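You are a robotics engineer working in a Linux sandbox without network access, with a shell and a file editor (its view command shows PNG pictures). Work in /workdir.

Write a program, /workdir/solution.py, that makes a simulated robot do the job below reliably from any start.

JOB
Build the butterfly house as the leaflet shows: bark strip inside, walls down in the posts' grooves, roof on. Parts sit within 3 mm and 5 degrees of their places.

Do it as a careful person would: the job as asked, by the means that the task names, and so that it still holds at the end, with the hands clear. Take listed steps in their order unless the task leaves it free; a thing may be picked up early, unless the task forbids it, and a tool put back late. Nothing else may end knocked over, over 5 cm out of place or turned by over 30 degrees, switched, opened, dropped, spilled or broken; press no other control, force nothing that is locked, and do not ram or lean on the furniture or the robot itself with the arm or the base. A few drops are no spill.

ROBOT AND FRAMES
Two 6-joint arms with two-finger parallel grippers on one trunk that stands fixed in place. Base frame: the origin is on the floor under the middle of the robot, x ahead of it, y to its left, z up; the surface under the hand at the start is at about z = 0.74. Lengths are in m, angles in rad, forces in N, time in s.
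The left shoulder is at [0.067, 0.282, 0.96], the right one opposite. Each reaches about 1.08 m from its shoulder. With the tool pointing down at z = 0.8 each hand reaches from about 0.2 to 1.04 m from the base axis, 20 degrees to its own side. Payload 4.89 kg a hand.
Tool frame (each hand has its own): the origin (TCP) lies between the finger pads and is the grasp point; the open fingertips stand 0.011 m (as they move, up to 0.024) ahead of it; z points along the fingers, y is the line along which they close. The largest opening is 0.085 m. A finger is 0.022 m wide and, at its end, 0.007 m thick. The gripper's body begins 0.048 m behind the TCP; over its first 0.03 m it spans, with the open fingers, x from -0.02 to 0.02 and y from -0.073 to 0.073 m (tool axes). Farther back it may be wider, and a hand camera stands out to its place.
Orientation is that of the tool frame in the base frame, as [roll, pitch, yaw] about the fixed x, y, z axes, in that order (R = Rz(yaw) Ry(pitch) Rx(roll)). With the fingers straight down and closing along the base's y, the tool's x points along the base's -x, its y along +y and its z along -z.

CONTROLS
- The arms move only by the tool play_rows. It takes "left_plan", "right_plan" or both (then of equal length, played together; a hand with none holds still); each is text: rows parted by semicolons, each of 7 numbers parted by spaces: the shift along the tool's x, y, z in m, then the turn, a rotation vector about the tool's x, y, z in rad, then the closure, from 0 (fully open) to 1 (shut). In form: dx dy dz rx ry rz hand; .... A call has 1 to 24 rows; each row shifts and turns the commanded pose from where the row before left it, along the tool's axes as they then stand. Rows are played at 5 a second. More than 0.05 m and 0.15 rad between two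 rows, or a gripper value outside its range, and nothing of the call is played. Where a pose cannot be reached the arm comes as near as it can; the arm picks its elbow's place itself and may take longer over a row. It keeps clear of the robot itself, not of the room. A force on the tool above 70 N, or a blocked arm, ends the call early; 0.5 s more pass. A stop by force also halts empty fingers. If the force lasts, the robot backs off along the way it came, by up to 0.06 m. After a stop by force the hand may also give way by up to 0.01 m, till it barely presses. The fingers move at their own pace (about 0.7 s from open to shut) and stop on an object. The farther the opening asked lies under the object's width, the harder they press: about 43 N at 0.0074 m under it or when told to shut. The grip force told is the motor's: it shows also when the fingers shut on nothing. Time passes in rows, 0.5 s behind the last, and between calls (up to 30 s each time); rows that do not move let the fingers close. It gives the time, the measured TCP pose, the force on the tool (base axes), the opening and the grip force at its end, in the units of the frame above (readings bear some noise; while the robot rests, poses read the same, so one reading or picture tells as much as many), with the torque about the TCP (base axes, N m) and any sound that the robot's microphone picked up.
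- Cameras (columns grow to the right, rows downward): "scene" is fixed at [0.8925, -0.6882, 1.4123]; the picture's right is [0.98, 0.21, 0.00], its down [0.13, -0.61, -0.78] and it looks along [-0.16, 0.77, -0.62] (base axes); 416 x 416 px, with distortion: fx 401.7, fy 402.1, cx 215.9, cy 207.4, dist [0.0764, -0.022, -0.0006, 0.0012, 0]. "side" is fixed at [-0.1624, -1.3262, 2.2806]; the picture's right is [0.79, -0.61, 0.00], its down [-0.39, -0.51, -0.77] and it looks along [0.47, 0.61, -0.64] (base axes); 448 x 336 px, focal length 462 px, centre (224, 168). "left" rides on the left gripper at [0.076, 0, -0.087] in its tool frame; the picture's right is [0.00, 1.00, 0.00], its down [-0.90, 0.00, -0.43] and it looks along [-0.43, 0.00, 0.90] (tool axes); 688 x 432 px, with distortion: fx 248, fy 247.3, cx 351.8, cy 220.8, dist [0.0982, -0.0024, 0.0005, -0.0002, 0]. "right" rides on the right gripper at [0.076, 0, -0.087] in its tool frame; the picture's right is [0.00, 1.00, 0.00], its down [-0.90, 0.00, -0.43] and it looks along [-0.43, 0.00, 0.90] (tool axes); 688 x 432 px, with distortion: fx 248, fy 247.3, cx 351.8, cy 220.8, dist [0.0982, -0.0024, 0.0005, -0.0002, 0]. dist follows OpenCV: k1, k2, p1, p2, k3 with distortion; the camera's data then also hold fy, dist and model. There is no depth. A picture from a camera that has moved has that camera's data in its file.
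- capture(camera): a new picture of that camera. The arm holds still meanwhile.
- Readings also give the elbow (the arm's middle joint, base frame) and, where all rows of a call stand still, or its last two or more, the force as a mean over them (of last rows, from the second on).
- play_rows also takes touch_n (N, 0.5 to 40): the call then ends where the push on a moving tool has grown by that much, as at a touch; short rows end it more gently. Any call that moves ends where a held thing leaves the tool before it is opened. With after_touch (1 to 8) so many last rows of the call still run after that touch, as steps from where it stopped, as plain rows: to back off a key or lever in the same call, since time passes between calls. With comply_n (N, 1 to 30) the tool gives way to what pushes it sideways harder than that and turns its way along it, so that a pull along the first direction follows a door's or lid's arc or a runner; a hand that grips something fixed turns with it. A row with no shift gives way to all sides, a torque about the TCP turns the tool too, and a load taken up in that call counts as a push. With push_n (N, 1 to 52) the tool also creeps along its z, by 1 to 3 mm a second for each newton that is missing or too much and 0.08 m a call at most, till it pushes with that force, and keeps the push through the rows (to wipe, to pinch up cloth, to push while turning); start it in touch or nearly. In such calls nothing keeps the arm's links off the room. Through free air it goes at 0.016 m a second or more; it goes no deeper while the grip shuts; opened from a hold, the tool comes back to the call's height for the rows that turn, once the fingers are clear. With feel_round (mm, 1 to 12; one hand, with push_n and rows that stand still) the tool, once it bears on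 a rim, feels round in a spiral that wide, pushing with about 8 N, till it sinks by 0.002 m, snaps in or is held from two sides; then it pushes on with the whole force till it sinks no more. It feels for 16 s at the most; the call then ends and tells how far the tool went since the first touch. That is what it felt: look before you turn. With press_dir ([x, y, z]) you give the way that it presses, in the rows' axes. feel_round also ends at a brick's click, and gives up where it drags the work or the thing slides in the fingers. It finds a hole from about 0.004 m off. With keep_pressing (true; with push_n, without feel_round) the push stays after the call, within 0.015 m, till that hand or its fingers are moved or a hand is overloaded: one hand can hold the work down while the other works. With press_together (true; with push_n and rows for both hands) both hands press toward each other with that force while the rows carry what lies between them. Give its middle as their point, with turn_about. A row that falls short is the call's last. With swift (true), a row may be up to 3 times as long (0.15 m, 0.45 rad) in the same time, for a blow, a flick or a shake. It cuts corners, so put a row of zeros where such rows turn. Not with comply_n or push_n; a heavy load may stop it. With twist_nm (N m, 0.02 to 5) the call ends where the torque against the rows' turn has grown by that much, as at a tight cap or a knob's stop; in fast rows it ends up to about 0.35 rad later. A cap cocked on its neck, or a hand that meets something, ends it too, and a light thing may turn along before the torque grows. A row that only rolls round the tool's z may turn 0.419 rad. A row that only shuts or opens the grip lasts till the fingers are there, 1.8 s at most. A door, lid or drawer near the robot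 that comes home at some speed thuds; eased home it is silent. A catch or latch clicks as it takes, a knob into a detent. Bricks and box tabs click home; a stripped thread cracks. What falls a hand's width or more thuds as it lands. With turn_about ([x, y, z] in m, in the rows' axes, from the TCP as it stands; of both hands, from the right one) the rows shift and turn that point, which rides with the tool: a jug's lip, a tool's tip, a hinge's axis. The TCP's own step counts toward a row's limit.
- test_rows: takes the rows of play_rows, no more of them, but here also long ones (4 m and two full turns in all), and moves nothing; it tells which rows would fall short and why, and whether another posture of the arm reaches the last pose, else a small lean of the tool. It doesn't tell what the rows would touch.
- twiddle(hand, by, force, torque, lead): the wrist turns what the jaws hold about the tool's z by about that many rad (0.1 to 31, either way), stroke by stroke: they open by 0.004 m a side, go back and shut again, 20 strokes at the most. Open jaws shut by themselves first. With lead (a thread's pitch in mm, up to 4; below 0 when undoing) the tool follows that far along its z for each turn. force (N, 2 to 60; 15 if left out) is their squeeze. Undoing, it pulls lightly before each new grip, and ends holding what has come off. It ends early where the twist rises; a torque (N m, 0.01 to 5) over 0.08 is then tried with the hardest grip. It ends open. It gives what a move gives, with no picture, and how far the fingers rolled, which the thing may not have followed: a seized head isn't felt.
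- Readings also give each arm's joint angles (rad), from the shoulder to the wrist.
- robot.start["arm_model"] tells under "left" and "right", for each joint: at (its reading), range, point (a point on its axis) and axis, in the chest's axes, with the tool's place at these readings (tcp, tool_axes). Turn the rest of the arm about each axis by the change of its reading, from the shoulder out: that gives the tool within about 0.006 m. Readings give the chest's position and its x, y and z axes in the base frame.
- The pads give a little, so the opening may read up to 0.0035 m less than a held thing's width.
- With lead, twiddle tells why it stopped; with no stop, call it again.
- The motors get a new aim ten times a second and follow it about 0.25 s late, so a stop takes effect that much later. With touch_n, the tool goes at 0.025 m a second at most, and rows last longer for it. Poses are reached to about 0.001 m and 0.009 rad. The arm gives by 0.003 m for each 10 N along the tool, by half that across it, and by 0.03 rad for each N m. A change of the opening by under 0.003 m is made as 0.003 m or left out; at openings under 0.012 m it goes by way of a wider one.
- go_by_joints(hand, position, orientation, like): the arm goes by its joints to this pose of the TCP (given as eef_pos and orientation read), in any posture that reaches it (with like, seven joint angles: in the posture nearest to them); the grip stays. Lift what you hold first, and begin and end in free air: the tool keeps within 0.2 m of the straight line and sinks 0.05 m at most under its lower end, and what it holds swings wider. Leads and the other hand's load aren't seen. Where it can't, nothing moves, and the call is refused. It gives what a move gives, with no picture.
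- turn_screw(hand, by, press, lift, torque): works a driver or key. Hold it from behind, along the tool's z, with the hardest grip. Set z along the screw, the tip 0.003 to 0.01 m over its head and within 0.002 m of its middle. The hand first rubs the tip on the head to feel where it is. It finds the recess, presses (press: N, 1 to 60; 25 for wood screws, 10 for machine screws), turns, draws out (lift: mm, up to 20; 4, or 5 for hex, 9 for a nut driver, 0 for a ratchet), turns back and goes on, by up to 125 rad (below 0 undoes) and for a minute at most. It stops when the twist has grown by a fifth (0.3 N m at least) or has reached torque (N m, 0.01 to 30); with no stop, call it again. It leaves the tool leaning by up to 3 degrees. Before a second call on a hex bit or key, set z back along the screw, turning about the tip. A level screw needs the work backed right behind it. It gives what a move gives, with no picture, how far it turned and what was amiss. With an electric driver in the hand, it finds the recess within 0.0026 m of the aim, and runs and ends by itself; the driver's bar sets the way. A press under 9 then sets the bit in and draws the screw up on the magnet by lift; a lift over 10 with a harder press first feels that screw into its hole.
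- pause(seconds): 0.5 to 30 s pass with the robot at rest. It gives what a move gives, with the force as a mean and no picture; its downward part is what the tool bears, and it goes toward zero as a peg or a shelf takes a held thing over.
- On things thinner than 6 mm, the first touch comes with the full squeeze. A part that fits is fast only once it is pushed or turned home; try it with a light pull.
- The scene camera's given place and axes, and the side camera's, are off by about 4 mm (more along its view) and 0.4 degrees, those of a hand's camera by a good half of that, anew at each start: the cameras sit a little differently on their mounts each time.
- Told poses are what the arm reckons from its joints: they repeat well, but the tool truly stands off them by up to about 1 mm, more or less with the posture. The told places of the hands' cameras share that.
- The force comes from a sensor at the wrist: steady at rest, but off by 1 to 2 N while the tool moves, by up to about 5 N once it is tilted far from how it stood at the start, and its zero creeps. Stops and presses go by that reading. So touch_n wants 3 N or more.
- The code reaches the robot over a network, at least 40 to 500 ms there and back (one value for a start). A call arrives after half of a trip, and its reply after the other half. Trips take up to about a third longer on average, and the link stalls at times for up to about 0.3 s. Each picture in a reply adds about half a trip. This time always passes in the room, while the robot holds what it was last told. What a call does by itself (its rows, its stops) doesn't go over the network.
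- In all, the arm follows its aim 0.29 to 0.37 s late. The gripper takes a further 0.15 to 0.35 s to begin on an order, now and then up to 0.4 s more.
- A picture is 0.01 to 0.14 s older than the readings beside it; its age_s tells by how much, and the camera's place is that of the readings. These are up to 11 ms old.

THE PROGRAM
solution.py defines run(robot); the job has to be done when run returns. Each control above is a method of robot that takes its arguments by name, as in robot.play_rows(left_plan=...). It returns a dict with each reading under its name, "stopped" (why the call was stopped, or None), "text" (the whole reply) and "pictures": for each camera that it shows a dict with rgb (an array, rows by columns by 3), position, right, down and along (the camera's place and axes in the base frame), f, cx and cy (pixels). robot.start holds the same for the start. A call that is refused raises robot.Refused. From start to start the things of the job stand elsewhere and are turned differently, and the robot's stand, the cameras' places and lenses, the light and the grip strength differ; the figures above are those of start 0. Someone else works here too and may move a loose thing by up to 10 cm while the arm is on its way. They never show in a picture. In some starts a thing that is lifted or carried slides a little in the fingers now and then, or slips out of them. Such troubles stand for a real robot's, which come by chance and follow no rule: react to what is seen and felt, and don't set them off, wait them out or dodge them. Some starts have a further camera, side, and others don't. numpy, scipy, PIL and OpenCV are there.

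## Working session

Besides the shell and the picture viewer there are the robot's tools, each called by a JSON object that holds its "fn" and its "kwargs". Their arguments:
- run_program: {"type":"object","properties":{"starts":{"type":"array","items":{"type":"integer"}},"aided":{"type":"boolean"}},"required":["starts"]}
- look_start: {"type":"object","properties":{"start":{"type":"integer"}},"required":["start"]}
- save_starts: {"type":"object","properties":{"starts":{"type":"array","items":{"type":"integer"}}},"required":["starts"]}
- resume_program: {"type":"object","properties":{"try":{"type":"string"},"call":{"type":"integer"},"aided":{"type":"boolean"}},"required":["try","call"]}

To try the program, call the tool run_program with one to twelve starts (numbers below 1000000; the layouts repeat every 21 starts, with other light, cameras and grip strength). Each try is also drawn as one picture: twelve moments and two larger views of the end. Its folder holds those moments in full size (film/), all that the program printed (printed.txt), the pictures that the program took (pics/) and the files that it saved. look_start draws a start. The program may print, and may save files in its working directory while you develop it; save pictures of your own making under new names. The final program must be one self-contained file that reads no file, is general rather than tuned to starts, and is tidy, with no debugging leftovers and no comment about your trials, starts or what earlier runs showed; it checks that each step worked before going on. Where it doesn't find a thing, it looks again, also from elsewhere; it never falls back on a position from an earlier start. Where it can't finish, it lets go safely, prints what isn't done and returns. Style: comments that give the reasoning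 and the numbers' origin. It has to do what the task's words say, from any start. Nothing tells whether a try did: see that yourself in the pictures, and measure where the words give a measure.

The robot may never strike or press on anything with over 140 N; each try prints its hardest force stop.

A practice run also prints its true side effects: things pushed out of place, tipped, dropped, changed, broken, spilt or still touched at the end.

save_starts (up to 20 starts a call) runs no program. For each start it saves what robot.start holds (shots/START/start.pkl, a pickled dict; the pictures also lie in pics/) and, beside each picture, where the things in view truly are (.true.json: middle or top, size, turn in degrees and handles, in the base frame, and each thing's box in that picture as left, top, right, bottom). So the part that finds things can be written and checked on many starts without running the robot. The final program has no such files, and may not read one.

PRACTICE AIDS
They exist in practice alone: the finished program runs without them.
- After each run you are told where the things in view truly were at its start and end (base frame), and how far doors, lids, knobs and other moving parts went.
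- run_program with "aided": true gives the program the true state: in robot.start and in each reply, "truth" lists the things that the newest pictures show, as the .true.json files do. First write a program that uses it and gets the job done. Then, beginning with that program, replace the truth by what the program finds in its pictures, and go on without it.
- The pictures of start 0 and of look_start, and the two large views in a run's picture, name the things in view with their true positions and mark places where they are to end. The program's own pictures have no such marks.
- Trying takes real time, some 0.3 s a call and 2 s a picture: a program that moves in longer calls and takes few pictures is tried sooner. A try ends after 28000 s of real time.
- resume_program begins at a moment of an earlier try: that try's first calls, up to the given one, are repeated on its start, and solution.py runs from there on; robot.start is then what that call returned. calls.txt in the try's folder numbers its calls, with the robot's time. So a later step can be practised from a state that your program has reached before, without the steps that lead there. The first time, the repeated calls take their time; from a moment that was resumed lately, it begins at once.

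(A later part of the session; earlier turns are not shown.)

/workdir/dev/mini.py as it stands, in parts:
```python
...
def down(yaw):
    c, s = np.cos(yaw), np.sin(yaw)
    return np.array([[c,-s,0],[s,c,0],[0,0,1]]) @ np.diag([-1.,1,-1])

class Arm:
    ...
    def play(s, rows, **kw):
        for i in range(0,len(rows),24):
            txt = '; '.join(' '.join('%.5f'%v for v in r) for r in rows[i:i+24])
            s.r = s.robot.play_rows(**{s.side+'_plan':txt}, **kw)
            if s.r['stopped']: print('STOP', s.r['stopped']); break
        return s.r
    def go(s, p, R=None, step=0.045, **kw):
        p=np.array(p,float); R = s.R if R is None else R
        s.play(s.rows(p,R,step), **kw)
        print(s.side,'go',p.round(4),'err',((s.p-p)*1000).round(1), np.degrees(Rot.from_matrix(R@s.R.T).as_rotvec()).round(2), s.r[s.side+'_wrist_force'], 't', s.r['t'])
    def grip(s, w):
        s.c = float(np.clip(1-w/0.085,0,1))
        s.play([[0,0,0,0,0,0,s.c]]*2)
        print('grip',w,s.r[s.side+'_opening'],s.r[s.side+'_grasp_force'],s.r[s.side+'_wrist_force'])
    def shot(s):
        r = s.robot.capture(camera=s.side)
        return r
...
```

View /workdir/tmp/a.png

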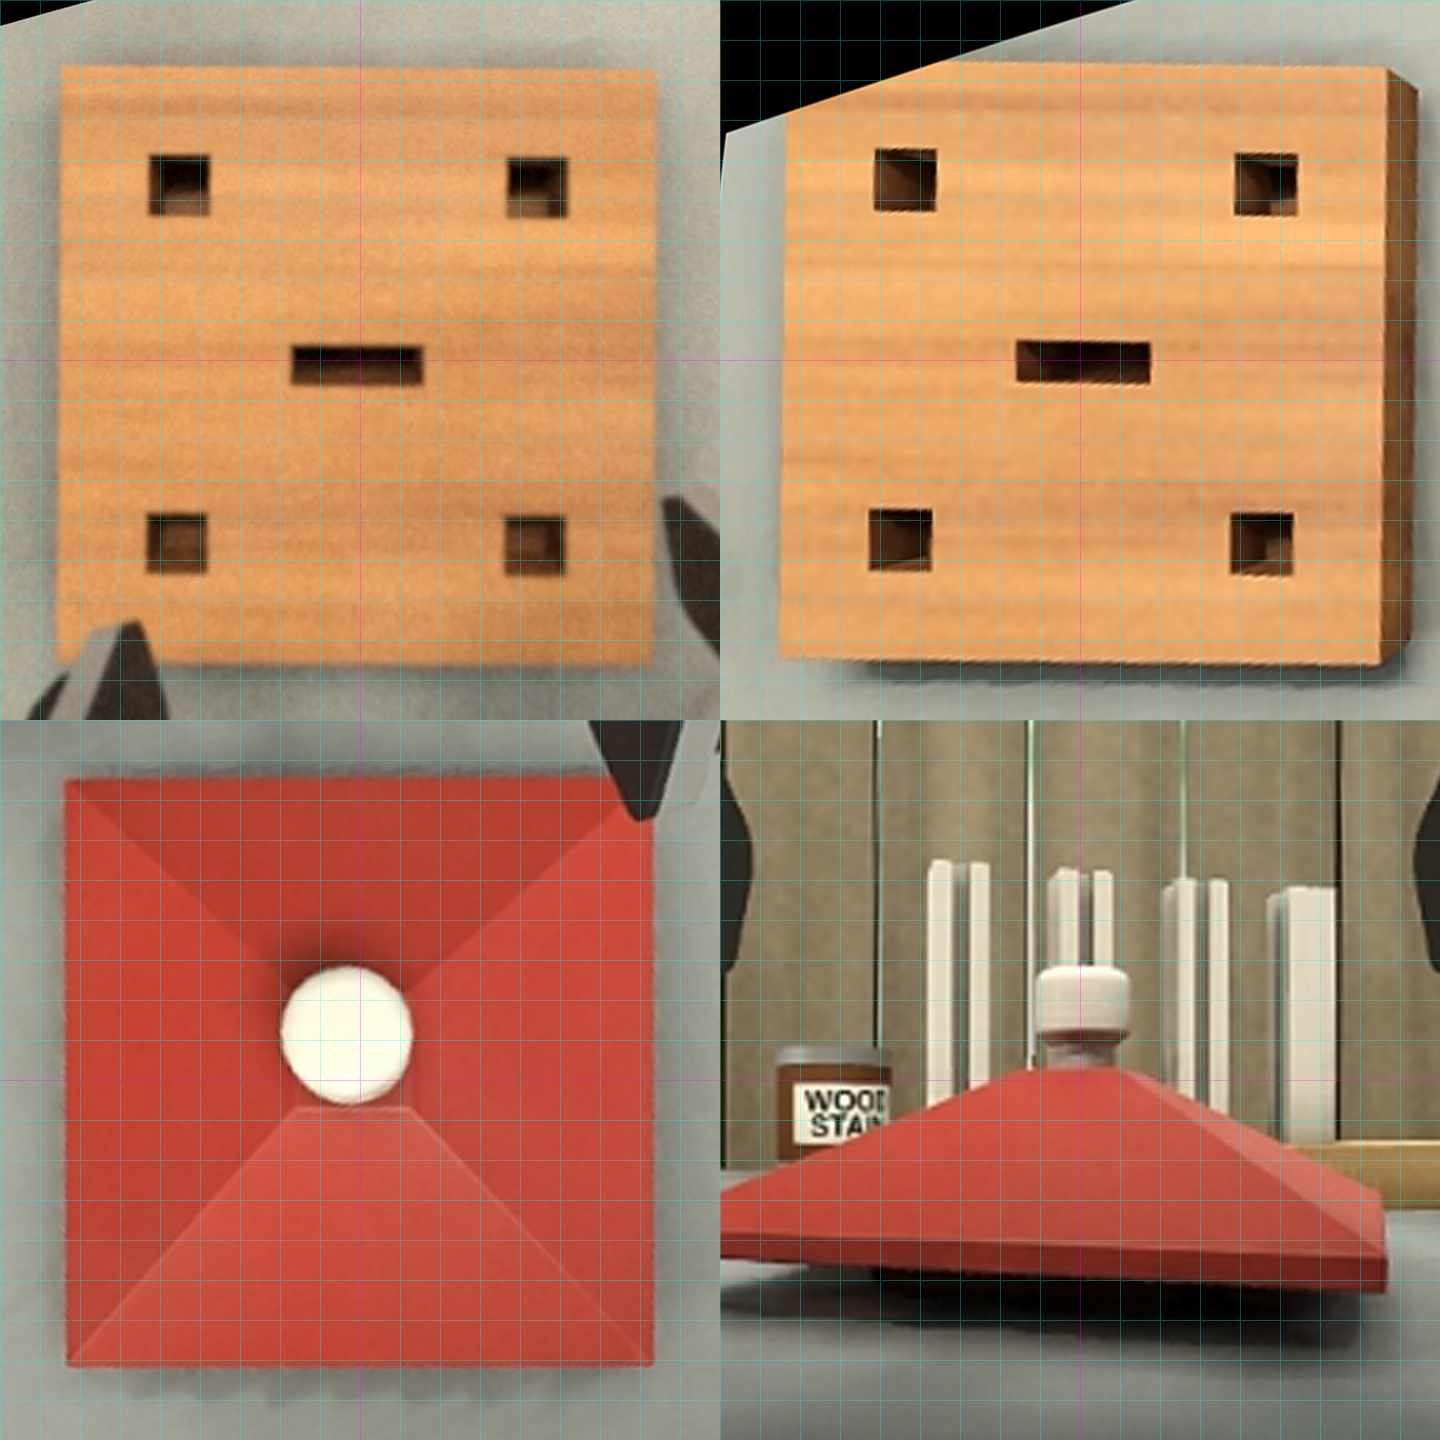

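```bash
cd /workdir; cat >> dev/mini.py <<'EOF'
def tilted(az, tilt, flip=False):
    R = down(np.radians(az)) @ Rot.from_rotvec([0,-np.radians(tilt),0]).as_matrix()
    if flip: R = R@np.diag([-1.,-1,1])
    return R
def rep(A,tag=''):
    r=A.r; s=A.side
    print(tag,'t',r['t'],'p',r[s+'_eef_pos'],'o',r[s+'_orientation'],'F',r[s+'_wrist_force'],'M',r[s+'_wrist_torque'],'w',r[s+'_opening'],r[s+'_grasp_force'],'stop',r['stopped'])
EOF
python3 -c "
exec(open('dev/mini.py').read())
print(tilted(0,30).round(2))"
cat dev/mini.py > solution.py; cat >> solution.py <<'EOF'
def run(robot):
    L=Arm(robot,'left')
    Z=lambda n=1:[[0,0,0,0,0,0,L.c]]*n
    for tgt,R in (([0.75,0.3,1.0],down(0)),([0.85,0.2,0.98],tilted(16,30)),([0.7,0.1,0.98],tilted(-16,10))):
        L.go(tgt,R); rep(L)
        L.play(Z()); rep(L,'zero')
        L.play(Z(3)); rep(L,'zero')
        for k in range(3): L.go(tgt,R)
        for k in range(3):
            L.play([[0.0003,0,0,0,0,0,L.c]]); rep(L,'0.3mm x')
        L.play([[0.01,0,0,0,0,0,L.c]]+Z(3)); rep(L,'10mm x')
        L.play([[-0.01,0,0,0,0,0,L.c]]+Z(3)); rep(L,'-10mm x')
        L.play([[0.01,0,0,0,0,0,L.c]]); rep(L,'10mm x')
        L.play([[-0.01,0,0,0,0,0,L.c]]); rep(L,'-10mm x')
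    print(L.r['text'])
    r=robot.test_rows(left_plan='0.0 0 0.05 0 0 0 0; -0.6 0 0 0 0 0 0'); print(r)
    for w in (0.06,0.04,0.03,0.02,0.01,0.0,0.085):
        L.grip(w); L.shot()
EOF
```

```text
[[-0.87  0.    0.5 ]
 [ 0.    1.    0.  ]
 [-0.5   0.   -0.87]]
```

{"fn": "run_program", "kwargs": {"starts": [8]}}

```text
start 8: the program ran to its end; ended at 63 s after 54 calls; force stops 0; side effects: none; picture: runs/005_start8/film.png
truly, at the start (base frame, m): cedar floor board middle [0.769, -0.032, 0.75], turned 77.0 degrees; grooved post middle [0.915, 0.354, 0.822], turned 106.0 degrees; grooved post middle [0.93, 0.301, 0.822], turned -164.0 degrees; grooved post middle [0.945, 0.248, 0.822], turned 106.0 degrees; grooved post middle [0.96, 0.195, 0.822], turned 16.0 degrees; bark strip middle [0.839, 0.141, 0.792], turned -143.0 degrees; yellow wall panel middle [0.692, -0.246, 0.807], turned -85.0 degrees; green wall panel middle [0.703, -0.365, 0.807], turned -85.0 degrees; green wall panel middle [0.802, -0.236, 0.807], turned -85.0 degrees; blue wall panel middle [0.812, -0.356, 0.807], turned -85.0 degrees; red roof middle [0.738, 0.299, 0.778], turned -107.0 degrees; wall holder middle [0.752, -0.301, 0.755], turned -85.0 degrees; leaflet middle [1.096, -0.173, 0.873], turned -84.0 degrees
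truly, at the end (base frame, m): cedar floor board middle [0.769, -0.032, 0.75], turned 77.0 degrees; grooved post middle [0.915, 0.354, 0.822], turned 106.0 degrees; grooved post middle [0.93, 0.301, 0.822], turned -164.0 degrees; grooved post middle [0.945, 0.248, 0.822], turned 106.0 degrees; grooved post middle [0.96, 0.195, 0.822], turned 16.0 degrees; bark strip middle [0.839, 0.141, 0.792], turned -143.0 degrees; yellow wall panel middle [0.692, -0.246, 0.807], turned -85.0 degrees; green wall panel middle [0.703, -0.365, 0.807], turned -85.0 degrees; green wall panel middle [0.802, -0.236, 0.807], turned -85.0 degrees; blue wall panel middle [0.812, -0.356, 0.807], turned -85.0 degrees; red roof middle [0.738, 0.299, 0.778], turned -107.0 degrees; wall holder middle [0.752, -0.301, 0.755], turned -85.0 degrees; post holder middle [0.946, 0.243, 0.755], turned -74.0 degrees; leaflet middle [1.096, -0.173, 0.873], turned -84.0 degrees
 0.18] [1.6, -0.9, 1.6] t 38.1
left go [0.7  0.1  0.98] err [-0.2 -0.3 -0.3] [-0.06  0.11  0.18] [1.7, -1.0, 1.4] t 39.1
left go [0.7  0.1  0.98] err [1.  0.3 0.5] [-0.16 -0.23 -0.23] [1.2, -0.9, 1.6] t 40.2
0.3mm x t 41.3 p [0.7009, 0.1004, 0.9804] o [3.14, 0.171, 2.864] F [1.7, -1.0, 1.4] M [0.17, 0.27, 0.03] w 0.0851 0.1 stop None
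0.3mm x t 42.4 p [0.7, 0.1006, 0.9805] o [3.14, 0.171, 2.864] F [1.1, -0.5, 2.0] M [0.1, 0.21, 0.01] w 0.0851 0.0 stop None
0.3mm x t 43.4 p [0.7, 0.1006, 0.9805] o [3.14, 0.171, 2.864] F [1.3, -1.0, 1.7] M [0.16, 0.22, 0.03] w 0.0851 0.1 stop None
10mm x t 45.1 p [0.6906, 0.1036, 0.9786] o [3.14, 0.171, 2.864] F [1.7, -1.4, 0.8] M [0.23, 0.24, 0.03] w 0.0851 0.0 stop None
-10mm x t 46.8 p [0.7, 0.1008, 0.98] o [3.14, 0.171, 2.864] F [0.8, -1.0, 0.8] M [0.13, 0.13, 0.04] w 0.0851 0.0 stop None
10mm x t 47.8 p [0.6907, 0.1036, 0.979] o [3.14, 0.171, 2.864] F [2.1, -1.0, 0.5] M [0.17, 0.31, 0.02] w 0.0851 0.0 stop None
-10mm x t 48.9 p [0.7, 0.1006, 0.9801] o [3.14, 0.171, 2.864] F [0.3, -1.2, 1.6] M [0.18, 0.08, 0.04] w 0.0851 0.1 stop None
t: 48.9
left_eef_pos: [0.7, 0.1006, 0.9801]
left_orientation: [3.14, 0.171, 2.864]
left_wrist_force: [0.3, -1.2, 1.6]
left_wrist_torque: [0.18, 0.08, 0.04]
left_opening: 0.0851
left_grasp_force: 0.1
left_joint angles: [0.276, 0.476, 0.0, 1.447, 2.094, 1.573, -0.002]
left_elbow: [0.2461, 0.36, 1.338]
right_eef_pos: [0.6943, -0.2484, 1.0178]
right_orientation: [-3.141, 0.0, 3.14]
right_wrist_force: [-0.3, 0.1, -0.1]
right_wrist_torque: [-0.01, -0.05, 0.0]
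right_opening: 0.0851
right_grasp_force: 0.0
right_joint angles: [0.059, 0.393, 0.0, 1.417, 1.81, 1.571, 0.061]
right_elbow: [0.2221, -0.403, 1.3529]
left joints allow a turn about the tool's z of: [2.967, -2.967]
chest position: [0.0, -0.0, 0.96]
chest axes: [[1.0, 0.0, 0.0], [0.0, 1.0, 0.0], [0.0, 0.0, 1.0]]
{'stopped': None, 'text': 'left hand would fall short: row 2 (row 2: joint 3 at its end (1 is at the shoulder); short by 0.382 m and 0.0 rad; no clear posture reaches the last pose from here)', 'left hand would fall short': 'row 2 (row 2: joint 3 at its end (1 is at the shoulder); short by 0.382 m and 0.0 rad; no clear posture reaches the last pose from here)', 'pictures': {}}
grip 0.06 0.0605 0.1 [0.5, -1.3, 1.7]
grip 0.04 0.0403 0.1 [0.5, -1.2, 1.4]
grip 0.03 0.0304 0.1 [0.5, -1.0, 1.5]
grip 0.02 0.0203 0.1 [0.5, -1.2, 1.3]
grip 0.01 0.0104 0.0 [0.0, -1.2, 1.3]
grip 0.0 0.0 31.3 [0.3, -1.1, 1.2]
grip 0.085 0.0851 0.0 [0.2, -1.3, 1.4]
```

```bash
cd /workdir; head -42 runs/005_start8/printed.txt | cut -c1-110
```

```text
left go [0.75 0.3  1.  ] err [0.3 0.5 0. ] [ 0.03 -0.11  0.09] [0.4, -0.1, 0.9] t 1.8
 t 1.8 p [0.7503, 0.3005, 1.0] o [-3.141, -0.002, 3.14] F [0.4, -0.1, 0.9] M [0.01, 0.04, 0.01] w 0.0851 0.1 s
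zero t 2.9 p [0.7502, 0.3005, 1.0001] o [-3.141, 0.0, 3.14] F [0.7, -0.1, 1.5] M [0.01, 0.09, 0.0] w 0.0851 0.
zero t 4.4 p [0.7502, 0.3005, 1.0] o [-3.141, 0.0, 3.14] F [0.3, 0.1, 1.5] M [-0.01, 0.03, 0.0] w 0.0851 0.0 s
left go [0.75 0.3  1.  ] err [0.2 0.5 0.1] [ 0.03 -0.    0.09] [0.8, -0.1, 1.6] t 5.4
left go [0.75 0.3  1.  ] err [-0.3 -0.6  0.1] [ 0.03 -0.    0.09] [0.6, -0.3, 1.3] t 6.5
left go [0.75 0.3  1.  ] err [-0.3 -0.6  0.1] [-0.03 -0.   -0.44] [0.8, 0.4, 1.5] t 7.6
0.3mm x t 8.7 p [0.7497, 0.2994, 1.0001] o [3.141, 0.0, -3.134] F [0.9, 0.0, 1.4] M [0.0, 0.14, 0.0] w 0.0851 
0.3mm x t 9.7 p [0.7497, 0.2994, 1.0001] o [3.141, 0.0, -3.134] F [0.4, 0.2, 1.3] M [-0.02, 0.06, 0.01] w 0.08
0.3mm x t 10.8 p [0.7489, 0.2997, 0.9999] o [3.141, 0.0, -3.134] F [0.2, -0.1, 1.1] M [0.02, 0.03, 0.0] w 0.08
10mm x t 12.5 p [0.7389, 0.2995, 0.9996] o [3.141, 0.0, -3.134] F [1.9, -0.3, 1.1] M [0.06, 0.26, 0.0] w 0.085
-10mm x t 14.1 p [0.7495, 0.3003, 0.9998] o [3.141, 0.0, -3.134] F [0.1, -0.2, 0.9] M [0.03, 0.0, 0.0] w 0.085
10mm x t 15.2 p [0.7392, 0.3, 0.9992] o [3.141, 0.002, -3.134] F [1.0, 0.7, 0.6] M [-0.08, 0.14, 0.0] w 0.0851
-10mm x t 16.3 p [0.7493, 0.3002, 0.999] o [3.141, 0.0, -3.134] F [0.1, -0.1, 0.2] M [0.01, -0.01, -0.01] w 0.
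left go [0.85 0.2  0.98] err [-0.6 -0.6  0.4] [ 0.07  0.04 -0.09] [0.7, -0.2, 2.9] t 18.1
 t 18.1 p [0.8494, 0.1994, 0.9804] o [-3.14, 0.524, -2.86] F [0.7, -0.2, 2.9] M [-0.05, 0.26, 0.06] w 0.0851 0
zero t 19.2 p [0.8495, 0.1995, 0.9803] o [-3.138, 0.525, -2.861] F [0.4, 0.1, 2.8] M [-0.08, 0.22, 0.03] w 0.0
zero t 20.7 p [0.8495, 0.1995, 0.9802] o [-3.14, 0.525, -2.861] F [0.3, -0.5, 2.4] M [0.01, 0.18, 0.06] w 0.08
left go [0.85 0.2  0.98] err [ 0.5 -0.1  0.4] [ 0.05  0.1  -0.03] [0.1, -1.1, 1.8] t 21.8
left go [0.85 0.2  0.98] err [-0.1  0.6  0.4] [-0.08 -0.36 -0.12] [0.3, -0.4, 2.6] t 22.8
left go [0.85 0.2  0.98] err [-0.6 -0.6 -0.5] [0.15 0.13 0.48] [0.5, -0.3, 2.0] t 23.9
0.3mm x t 25.0 p [0.8493, 0.1994, 0.9794] o [-3.14, 0.525, -2.869] F [0.5, -0.1, 1.9] M [-0.05, 0.18, 0.04] w 
0.3mm x t 26.0 p [0.8493, 0.1994, 0.9794] o [-3.14, 0.525, -2.869] F [0.6, -0.1, 1.7] M [-0.04, 0.18, 0.05] w 
0.3mm x t 27.1 p [0.8493, 0.1994, 0.9794] o [-3.14, 0.525, -2.869] F [0.6, -0.2, 1.8] M [-0.03, 0.18, 0.06] w 
10mm x t 28.8 p [0.8408, 0.1967, 0.9741] o [-3.14, 0.525, -2.869] F [1.6, -0.5, 2.4] M [0.01, 0.33, 0.09] w 0.
-10mm x t 30.4 p [0.8489, 0.1994, 0.9788] o [-3.138, 0.525, -2.869] F [0.9, -1.2, 2.1] M [0.1, 0.23, 0.11] w 0
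10mm x t 31.5 p [0.8407, 0.1975, 0.974] o [-3.14, 0.525, -2.869] F [1.8, -0.9, 2.7] M [0.05, 0.38, 0.12] w 0.0
-10mm x t 32.6 p [0.8491, 0.1993, 0.979] o [-3.14, 0.525, -2.869] F [0.9, -1.9, 1.9] M [0.19, 0.2, 0.16] w 0.0
left go [0.7  0.1  0.98] err [-0.3 -0.4 -0.4] [-0.14  0.25 -0.36] [1.4, -0.6, 1.5] t 34.5
 t 34.5 p [0.6997, 0.0996, 0.9796] o [3.138, 0.178, 2.868] F [1.4, -0.6, 1.5] M [0.11, 0.25, 0.02] w 0.0851 0.
zero t 35.5 p [0.6998, 0.0997, 0.9797] o [3.14, 0.176, 2.868] F [2.1, -0.8, 1.5] M [0.14, 0.32, 0.03] w 0.0851
zero t 37.0 p [0.6998, 0.0997, 0.9797] o [3.14, 0.176, 2.868] F [2.0, -0.7, 1.5] M [0.12, 0.31, 0.01] w 0.0851
left go [0.7  0.1  0.98] err [-0.2 -0.2 -0.3] [-0.06  0.11  0.18] [1.6, -0.9, 1.6] t 38.1
left go [0.7  0.1  0.98] err [-0.2 -0.3 -0.3] [-0.06  0.11  0.18] [1.7, -1.0, 1.4] t 39.1
left go [0.7  0.1  0.98] err [1.  0.3 0.5] [-0.16 -0.23 -0.23] [1.2, -0.9, 1.6] t 40.2
0.3mm x t 41.3 p [0.7009, 0.1004, 0.9804] o [3.14, 0.171, 2.864] F [1.7, -1.0, 1.4] M [0.17, 0.27, 0.03] w 0.0
0.3mm x t 42.4 p [0.7, 0.1006, 0.9805] o [3.14, 0.171, 2.864] F [1.1, -0.5, 2.0] M [0.1, 0.21, 0.01] w 0.0851 
0.3mm x t 43.4 p [0.7, 0.1006, 0.9805] o [3.14, 0.171, 2.864] F [1.3, -1.0, 1.7] M [0.16, 0.22, 0.03] w 0.0851
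10mm x t 45.1 p [0.6906, 0.1036, 0.9786] o [3.14, 0.171, 2.864] F [1.7, -1.4, 0.8] M [0.23, 0.24, 0.03] w 0.08
-10mm x t 46.8 p [0.7, 0.1008, 0.98] o [3.14, 0.171, 2.864] F [0.8, -1.0, 0.8] M [0.13, 0.13, 0.04] w 0.0851 0
10mm x t 47.8 p [0.6907, 0.1036, 0.979] o [3.14, 0.171, 2.864] F [2.1, -1.0, 0.5] M [0.17, 0.31, 0.02] w 0.085
-10mm x t 48.9 p [0.7, 0.1006, 0.9801] o [3.14, 0.171, 2.864] F [0.3, -1.2, 1.6] M [0.18, 0.08, 0.04] w 0.0851
```

```bash
cd /workdir; cat dev/mini.py > solution.py; cat >> solution.py <<'EOF'
def run(robot):
    L=Arm(robot,'left')
    cp,cR=L.p,L.R
    def go(p,R,step=0.045,z=0,tag='',**kw):
        nonlocal cp,cR
        p=np.array(p,float)
        rv=Rot.from_matrix(cR.T@R).as_rotvec()
        n=int(max(1,np.ceil(np.linalg.norm(p-cp)/step),np.ceil(np.linalg.norm(rv)/0.14)))
        rows=[[*((cR@Rot.from_rotvec(rv*i/n).as_matrix()).T@(p-cp)/n),*(rv/n),0] for i in range(n)]
        L.play(rows+[[0]*7]*z,**kw); cp,cR=p,R
        if tag: print('%-8s'%tag,((L.p-p)*1000).round(1),(1000*Rot.from_matrix(L.R@R.T).as_rotvec()).round(0), L.r['t'])
    rng=np.random.default_rng(0)
    P=np.array([0.8,0.1,0.97]); R=tilted(-16,20)
    go(P,R,tag='first')
    for k in range(6):
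        go(P+rng.uniform(-0.05,0.05,3),tilted(rng.uniform(-40,20),rng.uniform(0,40)),tag=' away'); go(P,R,tag='back')
    for k in range(4):
        go(P+[0,0,0.01],R); go(P,R,z=2,tag='down')
    for k in range(8):
        go(P+[0,0.0003*(k+1),0],R,tag='y+%d'%k)
    for k in range(6):
        go(P+[0,0.0003*k,0.005],R); go(P+[0,0.0003*k,0],R,tag='dy%d'%k)
    for k in range(4):
        go(P+[0,0,0.01],R); go(P,R,tag='touch',touch_n=5)
    for k in range(5):
        R2=tilted(-16+0.2*k,20); go(P+[0,0,0.005],R2); go(P,R2,tag='yaw')
EOF
```

```text
(no output)
```

{"fn": "run_program", "kwargs": {"starts": [8], "aided": true}}

```text
start 8: the program ran to its end; ended at 71 s after 59 calls; force stops 0; side effects: none; picture: runs/006_start8/film.png
truly, at the start (base frame, m): cedar floor board middle [0.769, -0.032, 0.75], turned 77.0 degrees; grooved post middle [0.915, 0.354, 0.822], turned 106.0 degrees; grooved post middle [0.93, 0.301, 0.822], turned -164.0 degrees; grooved post middle [0.945, 0.248, 0.822], turned 106.0 degrees; grooved post middle [0.96, 0.195, 0.822], turned 16.0 degrees; bark strip middle [0.839, 0.141, 0.792], turned -143.0 degrees; yellow wall panel middle [0.692, -0.246, 0.807], turned -85.0 degrees; green wall panel middle [0.703, -0.365, 0.807], turned -85.0 degrees; green wall panel middle [0.802, -0.236, 0.807], turned -85.0 degrees; blue wall panel middle [0.812, -0.356, 0.807], turned -85.0 degrees; red roof middle [0.738, 0.299, 0.778], turned -107.0 degrees; wall holder middle [0.752, -0.301, 0.755], turned -85.0 degrees; leaflet middle [1.096, -0.173, 0.873], turned -84.0 degrees
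truly, at the end (base frame, m): cedar floor board middle [0.769, -0.032, 0.75], turned 77.0 degrees; grooved post middle [0.915, 0.354, 0.822], turned 106.0 degrees; grooved post middle [0.93, 0.301, 0.822], turned -164.0 degrees; grooved post middle [0.945, 0.248, 0.822], turned 106.0 degrees; grooved post middle [0.96, 0.195, 0.822], turned 16.0 degrees; bark strip middle [0.839, 0.141, 0.792], turned -143.0 degrees; yellow wall panel middle [0.692, -0.246, 0.807], turned -85.0 degrees; green wall panel middle [0.703, -0.365, 0.807], turned -85.0 degrees; green wall panel middle [0.802, -0.236, 0.807], turned -85.0 degrees; blue wall panel middle [0.812, -0.356, 0.807], turned -85.0 degrees; red roof middle [0.738, 0.299, 0.778], turned -107.0 degrees; wall holder middle [0.752, -0.301, 0.755], turned -85.0 degrees; post holder middle [0.946, 0.243, 0.755], turned -74.0 degrees; leaflet middle [1.096, -0.173, 0.873], turned -84.0 degrees
first    [-0.2  0.4 -0.4] [ 3.  4. -1.] 2.4
 away    [-0.2  0.3 -0.1] [-2. -3.  4.] 4.1
back     [-0.3  0.5  0. ] [ 0. -5.  0.] 5.8
 away    [0.1 0.3 0.1] [-0.  2. -4.] 7.2
back     [ 0.   0.4 -0.1] [ 0. -4.  1.] 8.7
 away    [0.2 0.7 0.3] [ 4. -4. -2.] 10.2
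back     [ 0.1  0.8 -0.1] [-1. -2.  1.] 11.6
 away    [ 0.   0.5 -0.3] [ 0. -3. -1.] 12.9
back     [0.4 0.4 0.2] [ 4.  1. -0.] 14.2
 away    [0.4 0.7 0. ] [-3. -1.  1.] 15.4
back     [0.  0.6 0.2] [ 1. -2.  1.] 16.7
 away    [-0.1  1.  -0.1] [-3.  0.  1.] 18.2
back     [0.  0.3 0. ] [-0.  0.  1.] 19.7
down     [0.2 0.5 0. ] [-1.  0.  1.] 22.2
down     [0.3 0.4 0. ] [-1.  0.  1.] 24.8
down     [ 0.4  0.6 -0.1] [-1.  0.  1.] 27.3
down     [0.4 0.6 0.1] [-1.  0.  1.] 29.8
y+0      [0.4 0.3 0.2] [-1.  0.  1.] 30.9
y+1      [ 0.4 -0.   0.2] [-1.  0.  1.] 32.0
y+2      [0.6 0.7 0.2] [-1.  0.  1.] 33.0
y+3      [0.6 0.4 0.3] [-1.  0.  1.] 34.1
y+4      [0.6 0.1 0.3] [-1.  0.  1.] 35.2
y+5      [ 0.   0.9 -0.6] [-3.  1.  0.] 36.3
y+6      [ 0.1  0.3 -0.6] [-1.  0.  1.] 37.3
y+7      [ 0.1  0.  -0.5] [-1.  0.  1.] 38.4
dy0      [ 0.3  0.5 -0.4] [-1.  0.  1.] 40.5
dy1      [ 0.5  0.1 -0.6] [-1.  0.  1.] 42.7
dy2      [ 0.7  0.8 -0.6] [-1.  0.  1.] 44.8
dy3      [ 0.8  0.5 -0.4] [-1.  0.  1.] 47.0
dy4      [ 0.3  0.5 -0.6] [-1.  0.  1.] 49.1
dy5      [ 0.3  0.3 -0.6] [-1.  0.  1.] 51.2
touch    [ 0.   0.6 -0.3] [-1.  0.  1.] 53.6
touch    [-0.2  0.5 -0.5] [-1.  0.  1.] 55.9
touch    [ 0.2  0.7 -0.6] [-1.  0.  1.] 58.3
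touch    [ 0.   0.5 -0.6] [-1.  0.  1.] 60.6
yaw      [ 0.1  0.6 -0.5] [-1.  0.  1.] 62.8
yaw      [-0.1  0.7 -0.7] [-1.  0. -2.] 64.9
yaw      [-0.1  0.7 -0.4] [-1.  0.  3.] 67.0
yaw      [ 0.1  0.8 -0.5] [-1.  0. -0.] 69.2
yaw      [ 0.1  0.8 -0.6] [-1.  0. -4.] 71.3
```

```bash
cd /workdir; cat $(ls -d runs/* | tail -1)/printed.txt
```

```text
first    [-0.2  0.4 -0.4] [ 3.  4. -1.] 2.4
 away    [-0.2  0.3 -0.1] [-2. -3.  4.] 4.1
back     [-0.3  0.5  0. ] [ 0. -5.  0.] 5.8
 away    [0.1 0.3 0.1] [-0.  2. -4.] 7.2
back     [ 0.   0.4 -0.1] [ 0. -4.  1.] 8.7
 away    [0.2 0.7 0.3] [ 4. -4. -2.] 10.2
back     [ 0.1  0.8 -0.1] [-1. -2.  1.] 11.6
 away    [ 0.   0.5 -0.3] [ 0. -3. -1.] 12.9
back     [0.4 0.4 0.2] [ 4.  1. -0.] 14.2
 away    [0.4 0.7 0. ] [-3. -1.  1.] 15.4
back     [0.  0.6 0.2] [ 1. -2.  1.] 16.7
 away    [-0.1  1.  -0.1] [-3.  0.  1.] 18.2
back     [0.  0.3 0. ] [-0.  0.  1.] 19.7
down     [0.2 0.5 0. ] [-1.  0.  1.] 22.2
down     [0.3 0.4 0. ] [-1.  0.  1.] 24.8
down     [ 0.4  0.6 -0.1] [-1.  0.  1.] 27.3
down     [0.4 0.6 0.1] [-1.  0.  1.] 29.8
y+0      [0.4 0.3 0.2] [-1.  0.  1.] 30.9
y+1      [ 0.4 -0.   0.2] [-1.  0.  1.] 32.0
y+2      [0.6 0.7 0.2] [-1.  0.  1.] 33.0
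y+3      [0.6 0.4 0.3] [-1.  0.  1.] 34.1
y+4      [0.6 0.1 0.3] [-1.  0.  1.] 35.2
y+5      [ 0.   0.9 -0.6] [-3.  1.  0.] 36.3
y+6      [ 0.1  0.3 -0.6] [-1.  0.  1.] 37.3
y+7      [ 0.1  0.  -0.5] [-1.  0.  1.] 38.4
dy0      [ 0.3  0.5 -0.4] [-1.  0.  1.] 40.5
dy1      [ 0.5  0.1 -0.6] [-1.  0.  1.] 42.7
dy2      [ 0.7  0.8 -0.6] [-1.  0.  1.] 44.8
dy3      [ 0.8  0.5 -0.4] [-1.  0.  1.] 47.0
dy4      [ 0.3  0.5 -0.6] [-1.  0.  1.] 49.1
dy5      [ 0.3  0.3 -0.6] [-1.  0.  1.] 51.2
touch    [ 0.   0.6 -0.3] [-1.  0.  1.] 53.6
touch    [-0.2  0.5 -0.5] [-1.  0.  1.] 55.9
touch    [ 0.2  0.7 -0.6] [-1.  0.  1.] 58.3
touch    [ 0.   0.5 -0.6] [-1.  0.  1.] 60.6
yaw      [ 0.1  0.6 -0.5] [-1.  0.  1.] 62.8
yaw      [-0.1  0.7 -0.7] [-1.  0. -2.] 64.9
yaw      [-0.1  0.7 -0.4] [-1.  0.  3.] 67.0
yaw      [ 0.1  0.8 -0.5] [-1.  0. -0.] 69.2
yaw      [ 0.1  0.8 -0.6] [-1.  0. -4.] 71.3
```

```bash
cd /workdir; cat dev/mini.py > solution.py; cat >> solution.py <<'EOF'
def run(robot):
    L=Arm(robot,'left')
    L.go([0.75,0.2,0.98],tilted(-30,30)); L.play([[0]*7]*3)
    def seq(tag,rows,n,**kw):
        p0,R0=L.p,L.R; out=[]
        for k in range(n):
            L.play(rows+[[0]*7],**kw)
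            out.append(np.r_[R0.T@(L.p-p0)*1000, Rot.from_matrix(R0.T@L.R).as_rotvec()*1000])
        print(tag)
        for row in np.array(out).T: print('   ',' '.join('%5.1f'%v for v in row))
    for a in range(3):
        r=[0]*7; r[a]=0.00025; seq('t%d'%a,[r],12)
    for a in (3,5):
        r=[0]*7; r[a]=0.002; seq('r%d'%a,[r],10)
    seq('vernier',[[0,0,0,0.035,0,0,0],[0,0,-0.007,0,0,0,0],[0,0,0,-0.035,0,0,0],[0,0,0.007,0,0,0,0]],8)
    seq('about',[[0,0.00025,0,0,0,0,0]],8,turn_about=[0,0,0.1])
    seq('comply',[[0,0.00025,0,0,0,0,0]],8,comply_n=10)
    seq('touch',[[0,0.00025,0,0,0,0,0]],8,touch_n=10)
EOF
```

```text
(no output)
```

{"fn": "run_program", "kwargs": {"starts": [8], "aided": true}}

```text
start 8: the program ran to its end; ended at 120 s after 90 calls; force stops 0; side effects: none; picture: runs/007_start8/film.png
truly, at the start (base frame, m): cedar floor board middle [0.769, -0.032, 0.75], turned 77.0 degrees; grooved post middle [0.915, 0.354, 0.822], turned 106.0 degrees; grooved post middle [0.93, 0.301, 0.822], turned -164.0 degrees; grooved post middle [0.945, 0.248, 0.822], turned 106.0 degrees; grooved post middle [0.96, 0.195, 0.822], turned 16.0 degrees; bark strip middle [0.839, 0.141, 0.792], turned -143.0 degrees; yellow wall panel middle [0.692, -0.246, 0.807], turned -85.0 degrees; green wall panel middle [0.703, -0.365, 0.807], turned -85.0 degrees; green wall panel middle [0.802, -0.236, 0.807], turned -85.0 degrees; blue wall panel middle [0.812, -0.356, 0.807], turned -85.0 degrees; red roof middle [0.738, 0.299, 0.778], turned -107.0 degrees; wall holder middle [0.752, -0.301, 0.755], turned -85.0 degrees; leaflet middle [1.096, -0.173, 0.873], turned -84.0 degrees
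truly, at the end (base frame, m): cedar floor board middle [0.769, -0.032, 0.75], turned 77.0 degrees; grooved post middle [0.915, 0.354, 0.822], turned 106.0 degrees; grooved post middle [0.93, 0.301, 0.822], turned -164.0 degrees; grooved post middle [0.945, 0.248, 0.822], turned 106.0 degrees; grooved post middle [0.96, 0.195, 0.822], turned 16.0 degrees; bark strip middle [0.839, 0.141, 0.792], turned -143.0 degrees; yellow wall panel middle [0.692, -0.246, 0.807], turned -85.0 degrees; green wall panel middle [0.703, -0.365, 0.807], turned -85.0 degrees; green wall panel middle [0.802, -0.236, 0.807], turned -85.0 degrees; blue wall panel middle [0.812, -0.356, 0.807], turned -85.0 degrees; red roof middle [0.738, 0.299, 0.778], turned -107.0 degrees; wall holder middle [0.752, -0.301, 0.755], turned -85.0 degrees; post holder middle [0.946, 0.243, 0.755], turned -74.0 degrees; leaflet middle [1.096, -0.173, 0.873], turned -84.0 degrees
 0.0  -0.6  -0.2  -0.2  -0.2  -0.2  -0.2  -0.2   0.3   0.3   0.3  -0.5
      0.0   0.2   0.1   0.1   0.1   0.1   0.1   0.1   0.1   0.1   0.1   0.4
      0.0   0.5   1.2   1.2   1.2   1.2   1.2   1.2   2.0   2.0   2.0   2.4
      0.0   0.0   0.0   0.0   0.0   0.0   0.0   0.0   0.0   0.0   0.0   0.0
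      0.0   0.0   0.0   0.0   0.0   0.0   0.0   0.0   0.0   0.0   0.0   0.0
      0.0   0.0   0.0   0.0   0.0   0.0   0.0   0.0   0.0   0.0   0.0   0.0
r3
      0.0   0.0   0.0   0.0   0.0   0.0   0.1   0.1   0.1   0.1
      0.0   0.1   0.1   0.1   0.1   0.1   0.2   0.2   0.2   0.2
      0.0  -0.0  -0.0  -0.0  -0.0  -0.0  -0.0  -0.0   0.0  -0.0
      0.0   8.7   8.7  12.7  12.7  12.7  19.2  19.2  19.2  19.2
      0.0  -2.0  -2.0  -1.0  -1.0  -1.0  -5.0  -5.0  -5.0  -5.0
      0.0  -2.6  -2.6   4.3   4.3   4.3   0.0   0.0   0.0   0.0
r5
      0.0   0.0   0.0   0.1   0.0   0.0   0.0  -0.0   0.0   0.0
      0.0   0.1   0.0   0.0   0.0   0.0   0.0  -0.1   0.0   0.0
      0.0   0.1   0.0   0.1   0.0   0.0   0.0   0.0   0.0   0.0
      0.0   4.5   4.5   4.5   4.5   4.5   4.5   2.5   2.5   2.5
      0.0   0.1   0.1   0.1   0.1   0.1   0.1   3.2   3.2   3.2
      0.0   7.8   7.8   7.8   7.8   7.8   7.8  19.9  19.9  19.9
vernier
      0.3   0.4   0.2   0.3   0.6   0.7   0.4   0.9
     -0.1   0.2   0.8   0.8   1.1   1.1   1.2   1.6
     -0.1   0.1  -0.2   0.2  -0.1   0.3  -0.0   0.2
      5.0   1.0   0.0  -2.0   1.0  -1.0  -1.0   3.0
     -0.0   2.0   2.0   0.0   1.0  -1.0  -1.0   2.0
     -1.7  -1.7  -1.7  -0.0  -1.7  -1.7   0.0  -1.7
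about
     -0.7  -0.7  -0.6  -0.6  -0.6  -0.6  -0.6  -0.6
      0.3   0.3   1.2   1.1   1.1   1.1   1.2   2.2
      0.1   0.1   0.2   0.2   0.2   0.2   0.2  -0.0
      0.0   0.0   0.0   0.0   0.0   0.0   0.0   0.0
      0.0   0.0   0.0   0.0   0.0   0.0   0.0   0.0
      0.0   0.0   0.0   0.0   0.0   0.0   0.0   0.0
comply
      0.0   0.0   0.0   0.0   0.0   0.4   0.4   0.4
      0.0   0.0   0.0   0.0   0.0   0.9   0.9   0.9
      0.0   0.0   0.0   0.0   0.0  -0.1  -0.1  -0.1
      0.0   0.0   0.0   0.0   0.0   0.0   0.0   0.0
      0.0   0.0   0.0   0.0   0.0   0.0   0.0   0.0
      0.0   0.0   0.0   0.0   0.0   0.0   0.0   0.0
touch
      0.0  -0.5  -0.5  -0.5  -0.5  -0.6  -0.5  -0.5
      0.0   0.8   0.8   0.8   0.8   1.8   1.7   1.7
      0.0   0.3   0.3   0.3   0.3   0.2   0.1   0.1
      0.0   0.0   0.0   0.0   0.0   0.0   0.0   0.0
      0.0   0.0   0.0   0.0   0.0   0.0   0.0   0.0
      0.0   0.0   0.0   0.0   0.0   0.0   0.0   0.0
```

```bash
cd /workdir; cat $(ls -d runs/* | tail -1)/printed.txt | head -40
```

```text
left go [0.75 0.2  0.98] err [-0.1  0.6  0. ] [-0.26 -0.09 -0.1 ] [2.6, -0.6, 2.2] t 2.0
t0
      0.0   0.0   0.0   0.0   0.0   1.4   1.4   1.4   1.4   1.4   1.4   2.1
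      0.0   0.0   0.0   0.0   0.0  -0.2  -0.3  -0.3  -0.3  -0.3  -0.3   0.1
      0.0   0.0   0.0   0.0   0.0   0.4   0.5   0.5   0.5   0.5   0.5  -0.0
      0.0   0.0   0.0   0.0   0.0   0.0   0.0   0.0   0.0   0.0   0.0   0.0
      0.0   0.0   0.0   0.0   0.0   0.0   0.0   0.0   0.0   0.0   0.0   0.0
      0.0   0.0   0.0   0.0   0.0   0.0   0.0   0.0   0.0   0.0   0.0   0.0
t1
      0.0   0.0   0.0   0.3   0.3   0.3   0.3   0.3   0.3   0.3   0.3   0.3
      0.0   0.0   0.0   1.2   1.2   1.2   1.2   1.2   2.0   2.0   2.0   2.0
      0.0   0.0   0.0   0.1   0.1   0.1   0.1   0.1   0.2   0.2   0.2   0.2
      0.0   0.0   0.0   0.0   0.0   0.0   0.0   0.0   0.0   0.0   0.0   0.0
      0.0   0.0   0.0   0.0   0.0   0.0   0.0   0.0   0.0   0.0   0.0   0.0
      0.0   0.0   0.0   0.0   0.0   0.0   0.0   0.0   0.0   0.0   0.0   0.0
t2
      0.0  -0.6  -0.2  -0.2  -0.2  -0.2  -0.2  -0.2   0.3   0.3   0.3  -0.5
      0.0   0.2   0.1   0.1   0.1   0.1   0.1   0.1   0.1   0.1   0.1   0.4
      0.0   0.5   1.2   1.2   1.2   1.2   1.2   1.2   2.0   2.0   2.0   2.4
      0.0   0.0   0.0   0.0   0.0   0.0   0.0   0.0   0.0   0.0   0.0   0.0
      0.0   0.0   0.0   0.0   0.0   0.0   0.0   0.0   0.0   0.0   0.0   0.0
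      0.0   0.0   0.0   0.0   0.0   0.0   0.0   0.0   0.0   0.0   0.0   0.0
r3
      0.0   0.0   0.0   0.0   0.0   0.0   0.1   0.1   0.1   0.1
      0.0   0.1   0.1   0.1   0.1   0.1   0.2   0.2   0.2   0.2
      0.0  -0.0  -0.0  -0.0  -0.0  -0.0  -0.0  -0.0   0.0  -0.0
      0.0   8.7   8.7  12.7  12.7  12.7  19.2  19.2  19.2  19.2
      0.0  -2.0  -2.0  -1.0  -1.0  -1.0  -5.0  -5.0  -5.0  -5.0
      0.0  -2.6  -2.6   4.3   4.3   4.3   0.0   0.0   0.0   0.0
r5
      0.0   0.0   0.0   0.1   0.0   0.0   0.0  -0.0   0.0   0.0
      0.0   0.1   0.0   0.0   0.0   0.0   0.0  -0.1   0.0   0.0
      0.0   0.1   0.0   0.1   0.0   0.0   0.0   0.0   0.0   0.0
      0.0   4.5   4.5   4.5   4.5   4.5   4.5   2.5   2.5   2.5
      0.0   0.1   0.1   0.1   0.1   0.1   0.1   3.2   3.2   3.2
      0.0   7.8   7.8   7.8   7.8   7.8   7.8  19.9  19.9  19.9
vernier
      0.3   0.4   0.2   0.3   0.6   0.7   0.4   0.9
     -0.1   0.2   0.8   0.8   1.1   1.1   1.2   1.6
     -0.1   0.1  -0.2   0.2  -0.1   0.3  -0.0   0.2
```

```bash
cd /workdir; cat > dev/mini.py <<'EOF'
import numpy as np, cv2, pickle, time
from scipy.spatial.transform import Rotation as Rot
UP=np.array([0,0,1.])
def Rz(yaw):
    c, s = np.cos(yaw), np.sin(yaw)
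    return np.array([[c,-s,0],[s,c,0],[0,0,1]])
def down(yaw): return Rz(yaw) @ np.diag([-1.,1,-1])
def tilted(az, tilt, flip=False):
    R = down(np.radians(az)) @ Rot.from_rotvec([0,-np.radians(tilt),0]).as_matrix()
    if flip: R = R@np.diag([-1.,-1,1])
    return R
LOG=[]
class Arm:
    def __init__(s, robot, side):
        s.robot, s.side = robot, side
        s.r = robot.start; s.c = 0.0 if s.r[side+'_grasp_force']<3 else 1.0
        s.cp,s.cR=s.p,s.R
    @property
    def p(s): return np.array(s.r[s.side+'_eef_pos'])
    @property
    def R(s): return Rot.from_euler('xyz', s.r[s.side+'_orientation']).as_matrix()
    def play(s, rows, **kw):
        for i in range(0,len(rows),24):
            txt = '; '.join(' '.join('%.6f'%v for v in r) for r in rows[i:i+24])
            s.r = s.robot.play_rows(**{s.side+'_plan':txt}, **kw)
            if s.r['stopped'] or 'push_n' in kw:
                s.cp,s.cR=s.p,s.R
                print('   >>',[l for l in s.r['text'].split('\n') if not l.startswith(('left_','right_','chest','t:','left j','right j'))]); break
        return s.r
    def go(s, p, R=None, step=0.045, tag='', **kw):
        p=np.array(p,float); R = s.cR if R is None else R
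        rv = Rot.from_matrix(s.cR.T@R).as_rotvec()
        n = int(max(1, np.ceil(np.linalg.norm(p-s.cp)/step), np.ceil(np.linalg.norm(rv)/0.14)))
        rows=[[*((s.cR@Rot.from_rotvec(rv*i/n).as_matrix()).T@(p-s.cp)/n),*(rv/n),s.c] for i in range(n)]
        s.cp,s.cR=p,R
        s.play(rows+[[0]*6+[s.c]]*(0 if kw else 1), **kw)
        print(tag or 'go',p.round(4),'err',((s.p-p)*1000).round(1), np.degrees(Rot.from_matrix(s.R@R.T).as_rotvec()).round(2), 'F',s.r[s.side+'_wrist_force'],'M',s.r[s.side+'_wrist_torque'], 'w',s.r[s.side+'_opening'],'t', s.r['t'])
    def grip(s, w):
        s.c = float(np.clip(1-w/0.085,0,1))
        s.play([[0,0,0,0,0,0,s.c]]*2)
        print('grip',w,s.r[s.side+'_opening'],s.r[s.side+'_grasp_force'],s.r[s.side+'_wrist_force'])
    def shot(s,names=()):
        r = s.robot.capture(camera=s.side)
        LOG.append((s.side,{k:v for k,v in s.r.items() if k!='pictures'},r))
        for t in r.get('truth',[]):
            if any(n in t['name'] for n in names): print('   T',t['name'],t['centre'],t['yaw'],t.get('tilt'),t['foot_top_z'])
        return r
def cam_pose(eye, target, hint):
    a = np.array(target,float)-eye; a/=np.linalg.norm(a)
    d = np.array(hint,float); d-=a*(a@d); d/=np.linalg.norm(d)
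    r = np.cross(d,a)
    C = np.column_stack([r,d,a])
    Ct = np.column_stack([[0,1,0],[-0.9023,0,-0.4311],[-0.4311,0,0.9023]])
    R = C@Ct.T
    return np.array(eye)-R@[0.076,0,-0.087], R
EOF
cat dev/mini.py > solution.py; cat >> solution.py <<'EOF'
def run(robot):
    L=Arm(robot,'left')
    B=np.array([0.769,-0.032,0.76]); by=-13.3
    # bark
    P=np.array([0.839,0.141,0.83]); R=tilted(37,0)
    L.grip(0.04); L.go(P+UP*0.12,R); L.shot(); L.go(P+UP*0.05); L.shot(); L.go(P); L.shot(); L.grip(0); L.shot(['bark'])
    L.go(P+UP*0.05); L.shot(['bark']); L.go(P+UP*0.15); 
    R=tilted(by+90,0); H=B+UP*0.09
    L.go(H+UP*0.1,R); L.go(H+UP*0.004,R); L.shot(['bark','floor'])
    L.go(H-UP*0.02,touch_n=4); L.shot(['bark','floor'])
    L.grip(0.03); L.go(L.cp+UP*0.12); L.shot(['bark','floor'])
    # post
    P=np.array([0.96,0.195,0.875]); R=tilted(16,30)
    L.grip(0.04); L.go(P-R[:,2]*0.1,R); L.shot(); L.go(P-R[:,2]*0.04,R); L.shot(); L.go(P,R); L.shot(); L.grip(0); L.shot(['post'])
    L.go(P+UP*0.03); L.shot(['post']); L.go(P+[-0.06,-0.02,0.1])
    R=tilted(by,30); H=B+Rz(np.radians(by))@[-0.045,-0.045,0.12]
    L.go(H+[0,0,0.11],R);L.go(H+UP*0.004,R); L.shot(['post','floor'])
    for d in ([0,0],[1,0],[2,0],[3,0],[-1,0],[-2,0],[-3,0],[0,1],[0,2],[0,3],[0,-1],[0,-2],[0,-3],[0,0]):
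        Q=H+Rz(np.radians(by))@[d[0]/1000,d[1]/1000,0]
        L.go(Q+UP*0.004,R); L.go(Q-UP*0.02,R,touch_n=4,tag='probe %s'%d); L.shot(['floor']); L.go(Q+UP*0.004,R)
    L.go(Q-UP*0.02,R,touch_n=4)
    L.grip(0.04); L.shot(['post']); L.go(L.cp-R[:,2]*0.05); L.shot(['post','floor'])
    pickle.dump(LOG,open('log.pkl','wb'))
EOF
```

```text
(no output)
```

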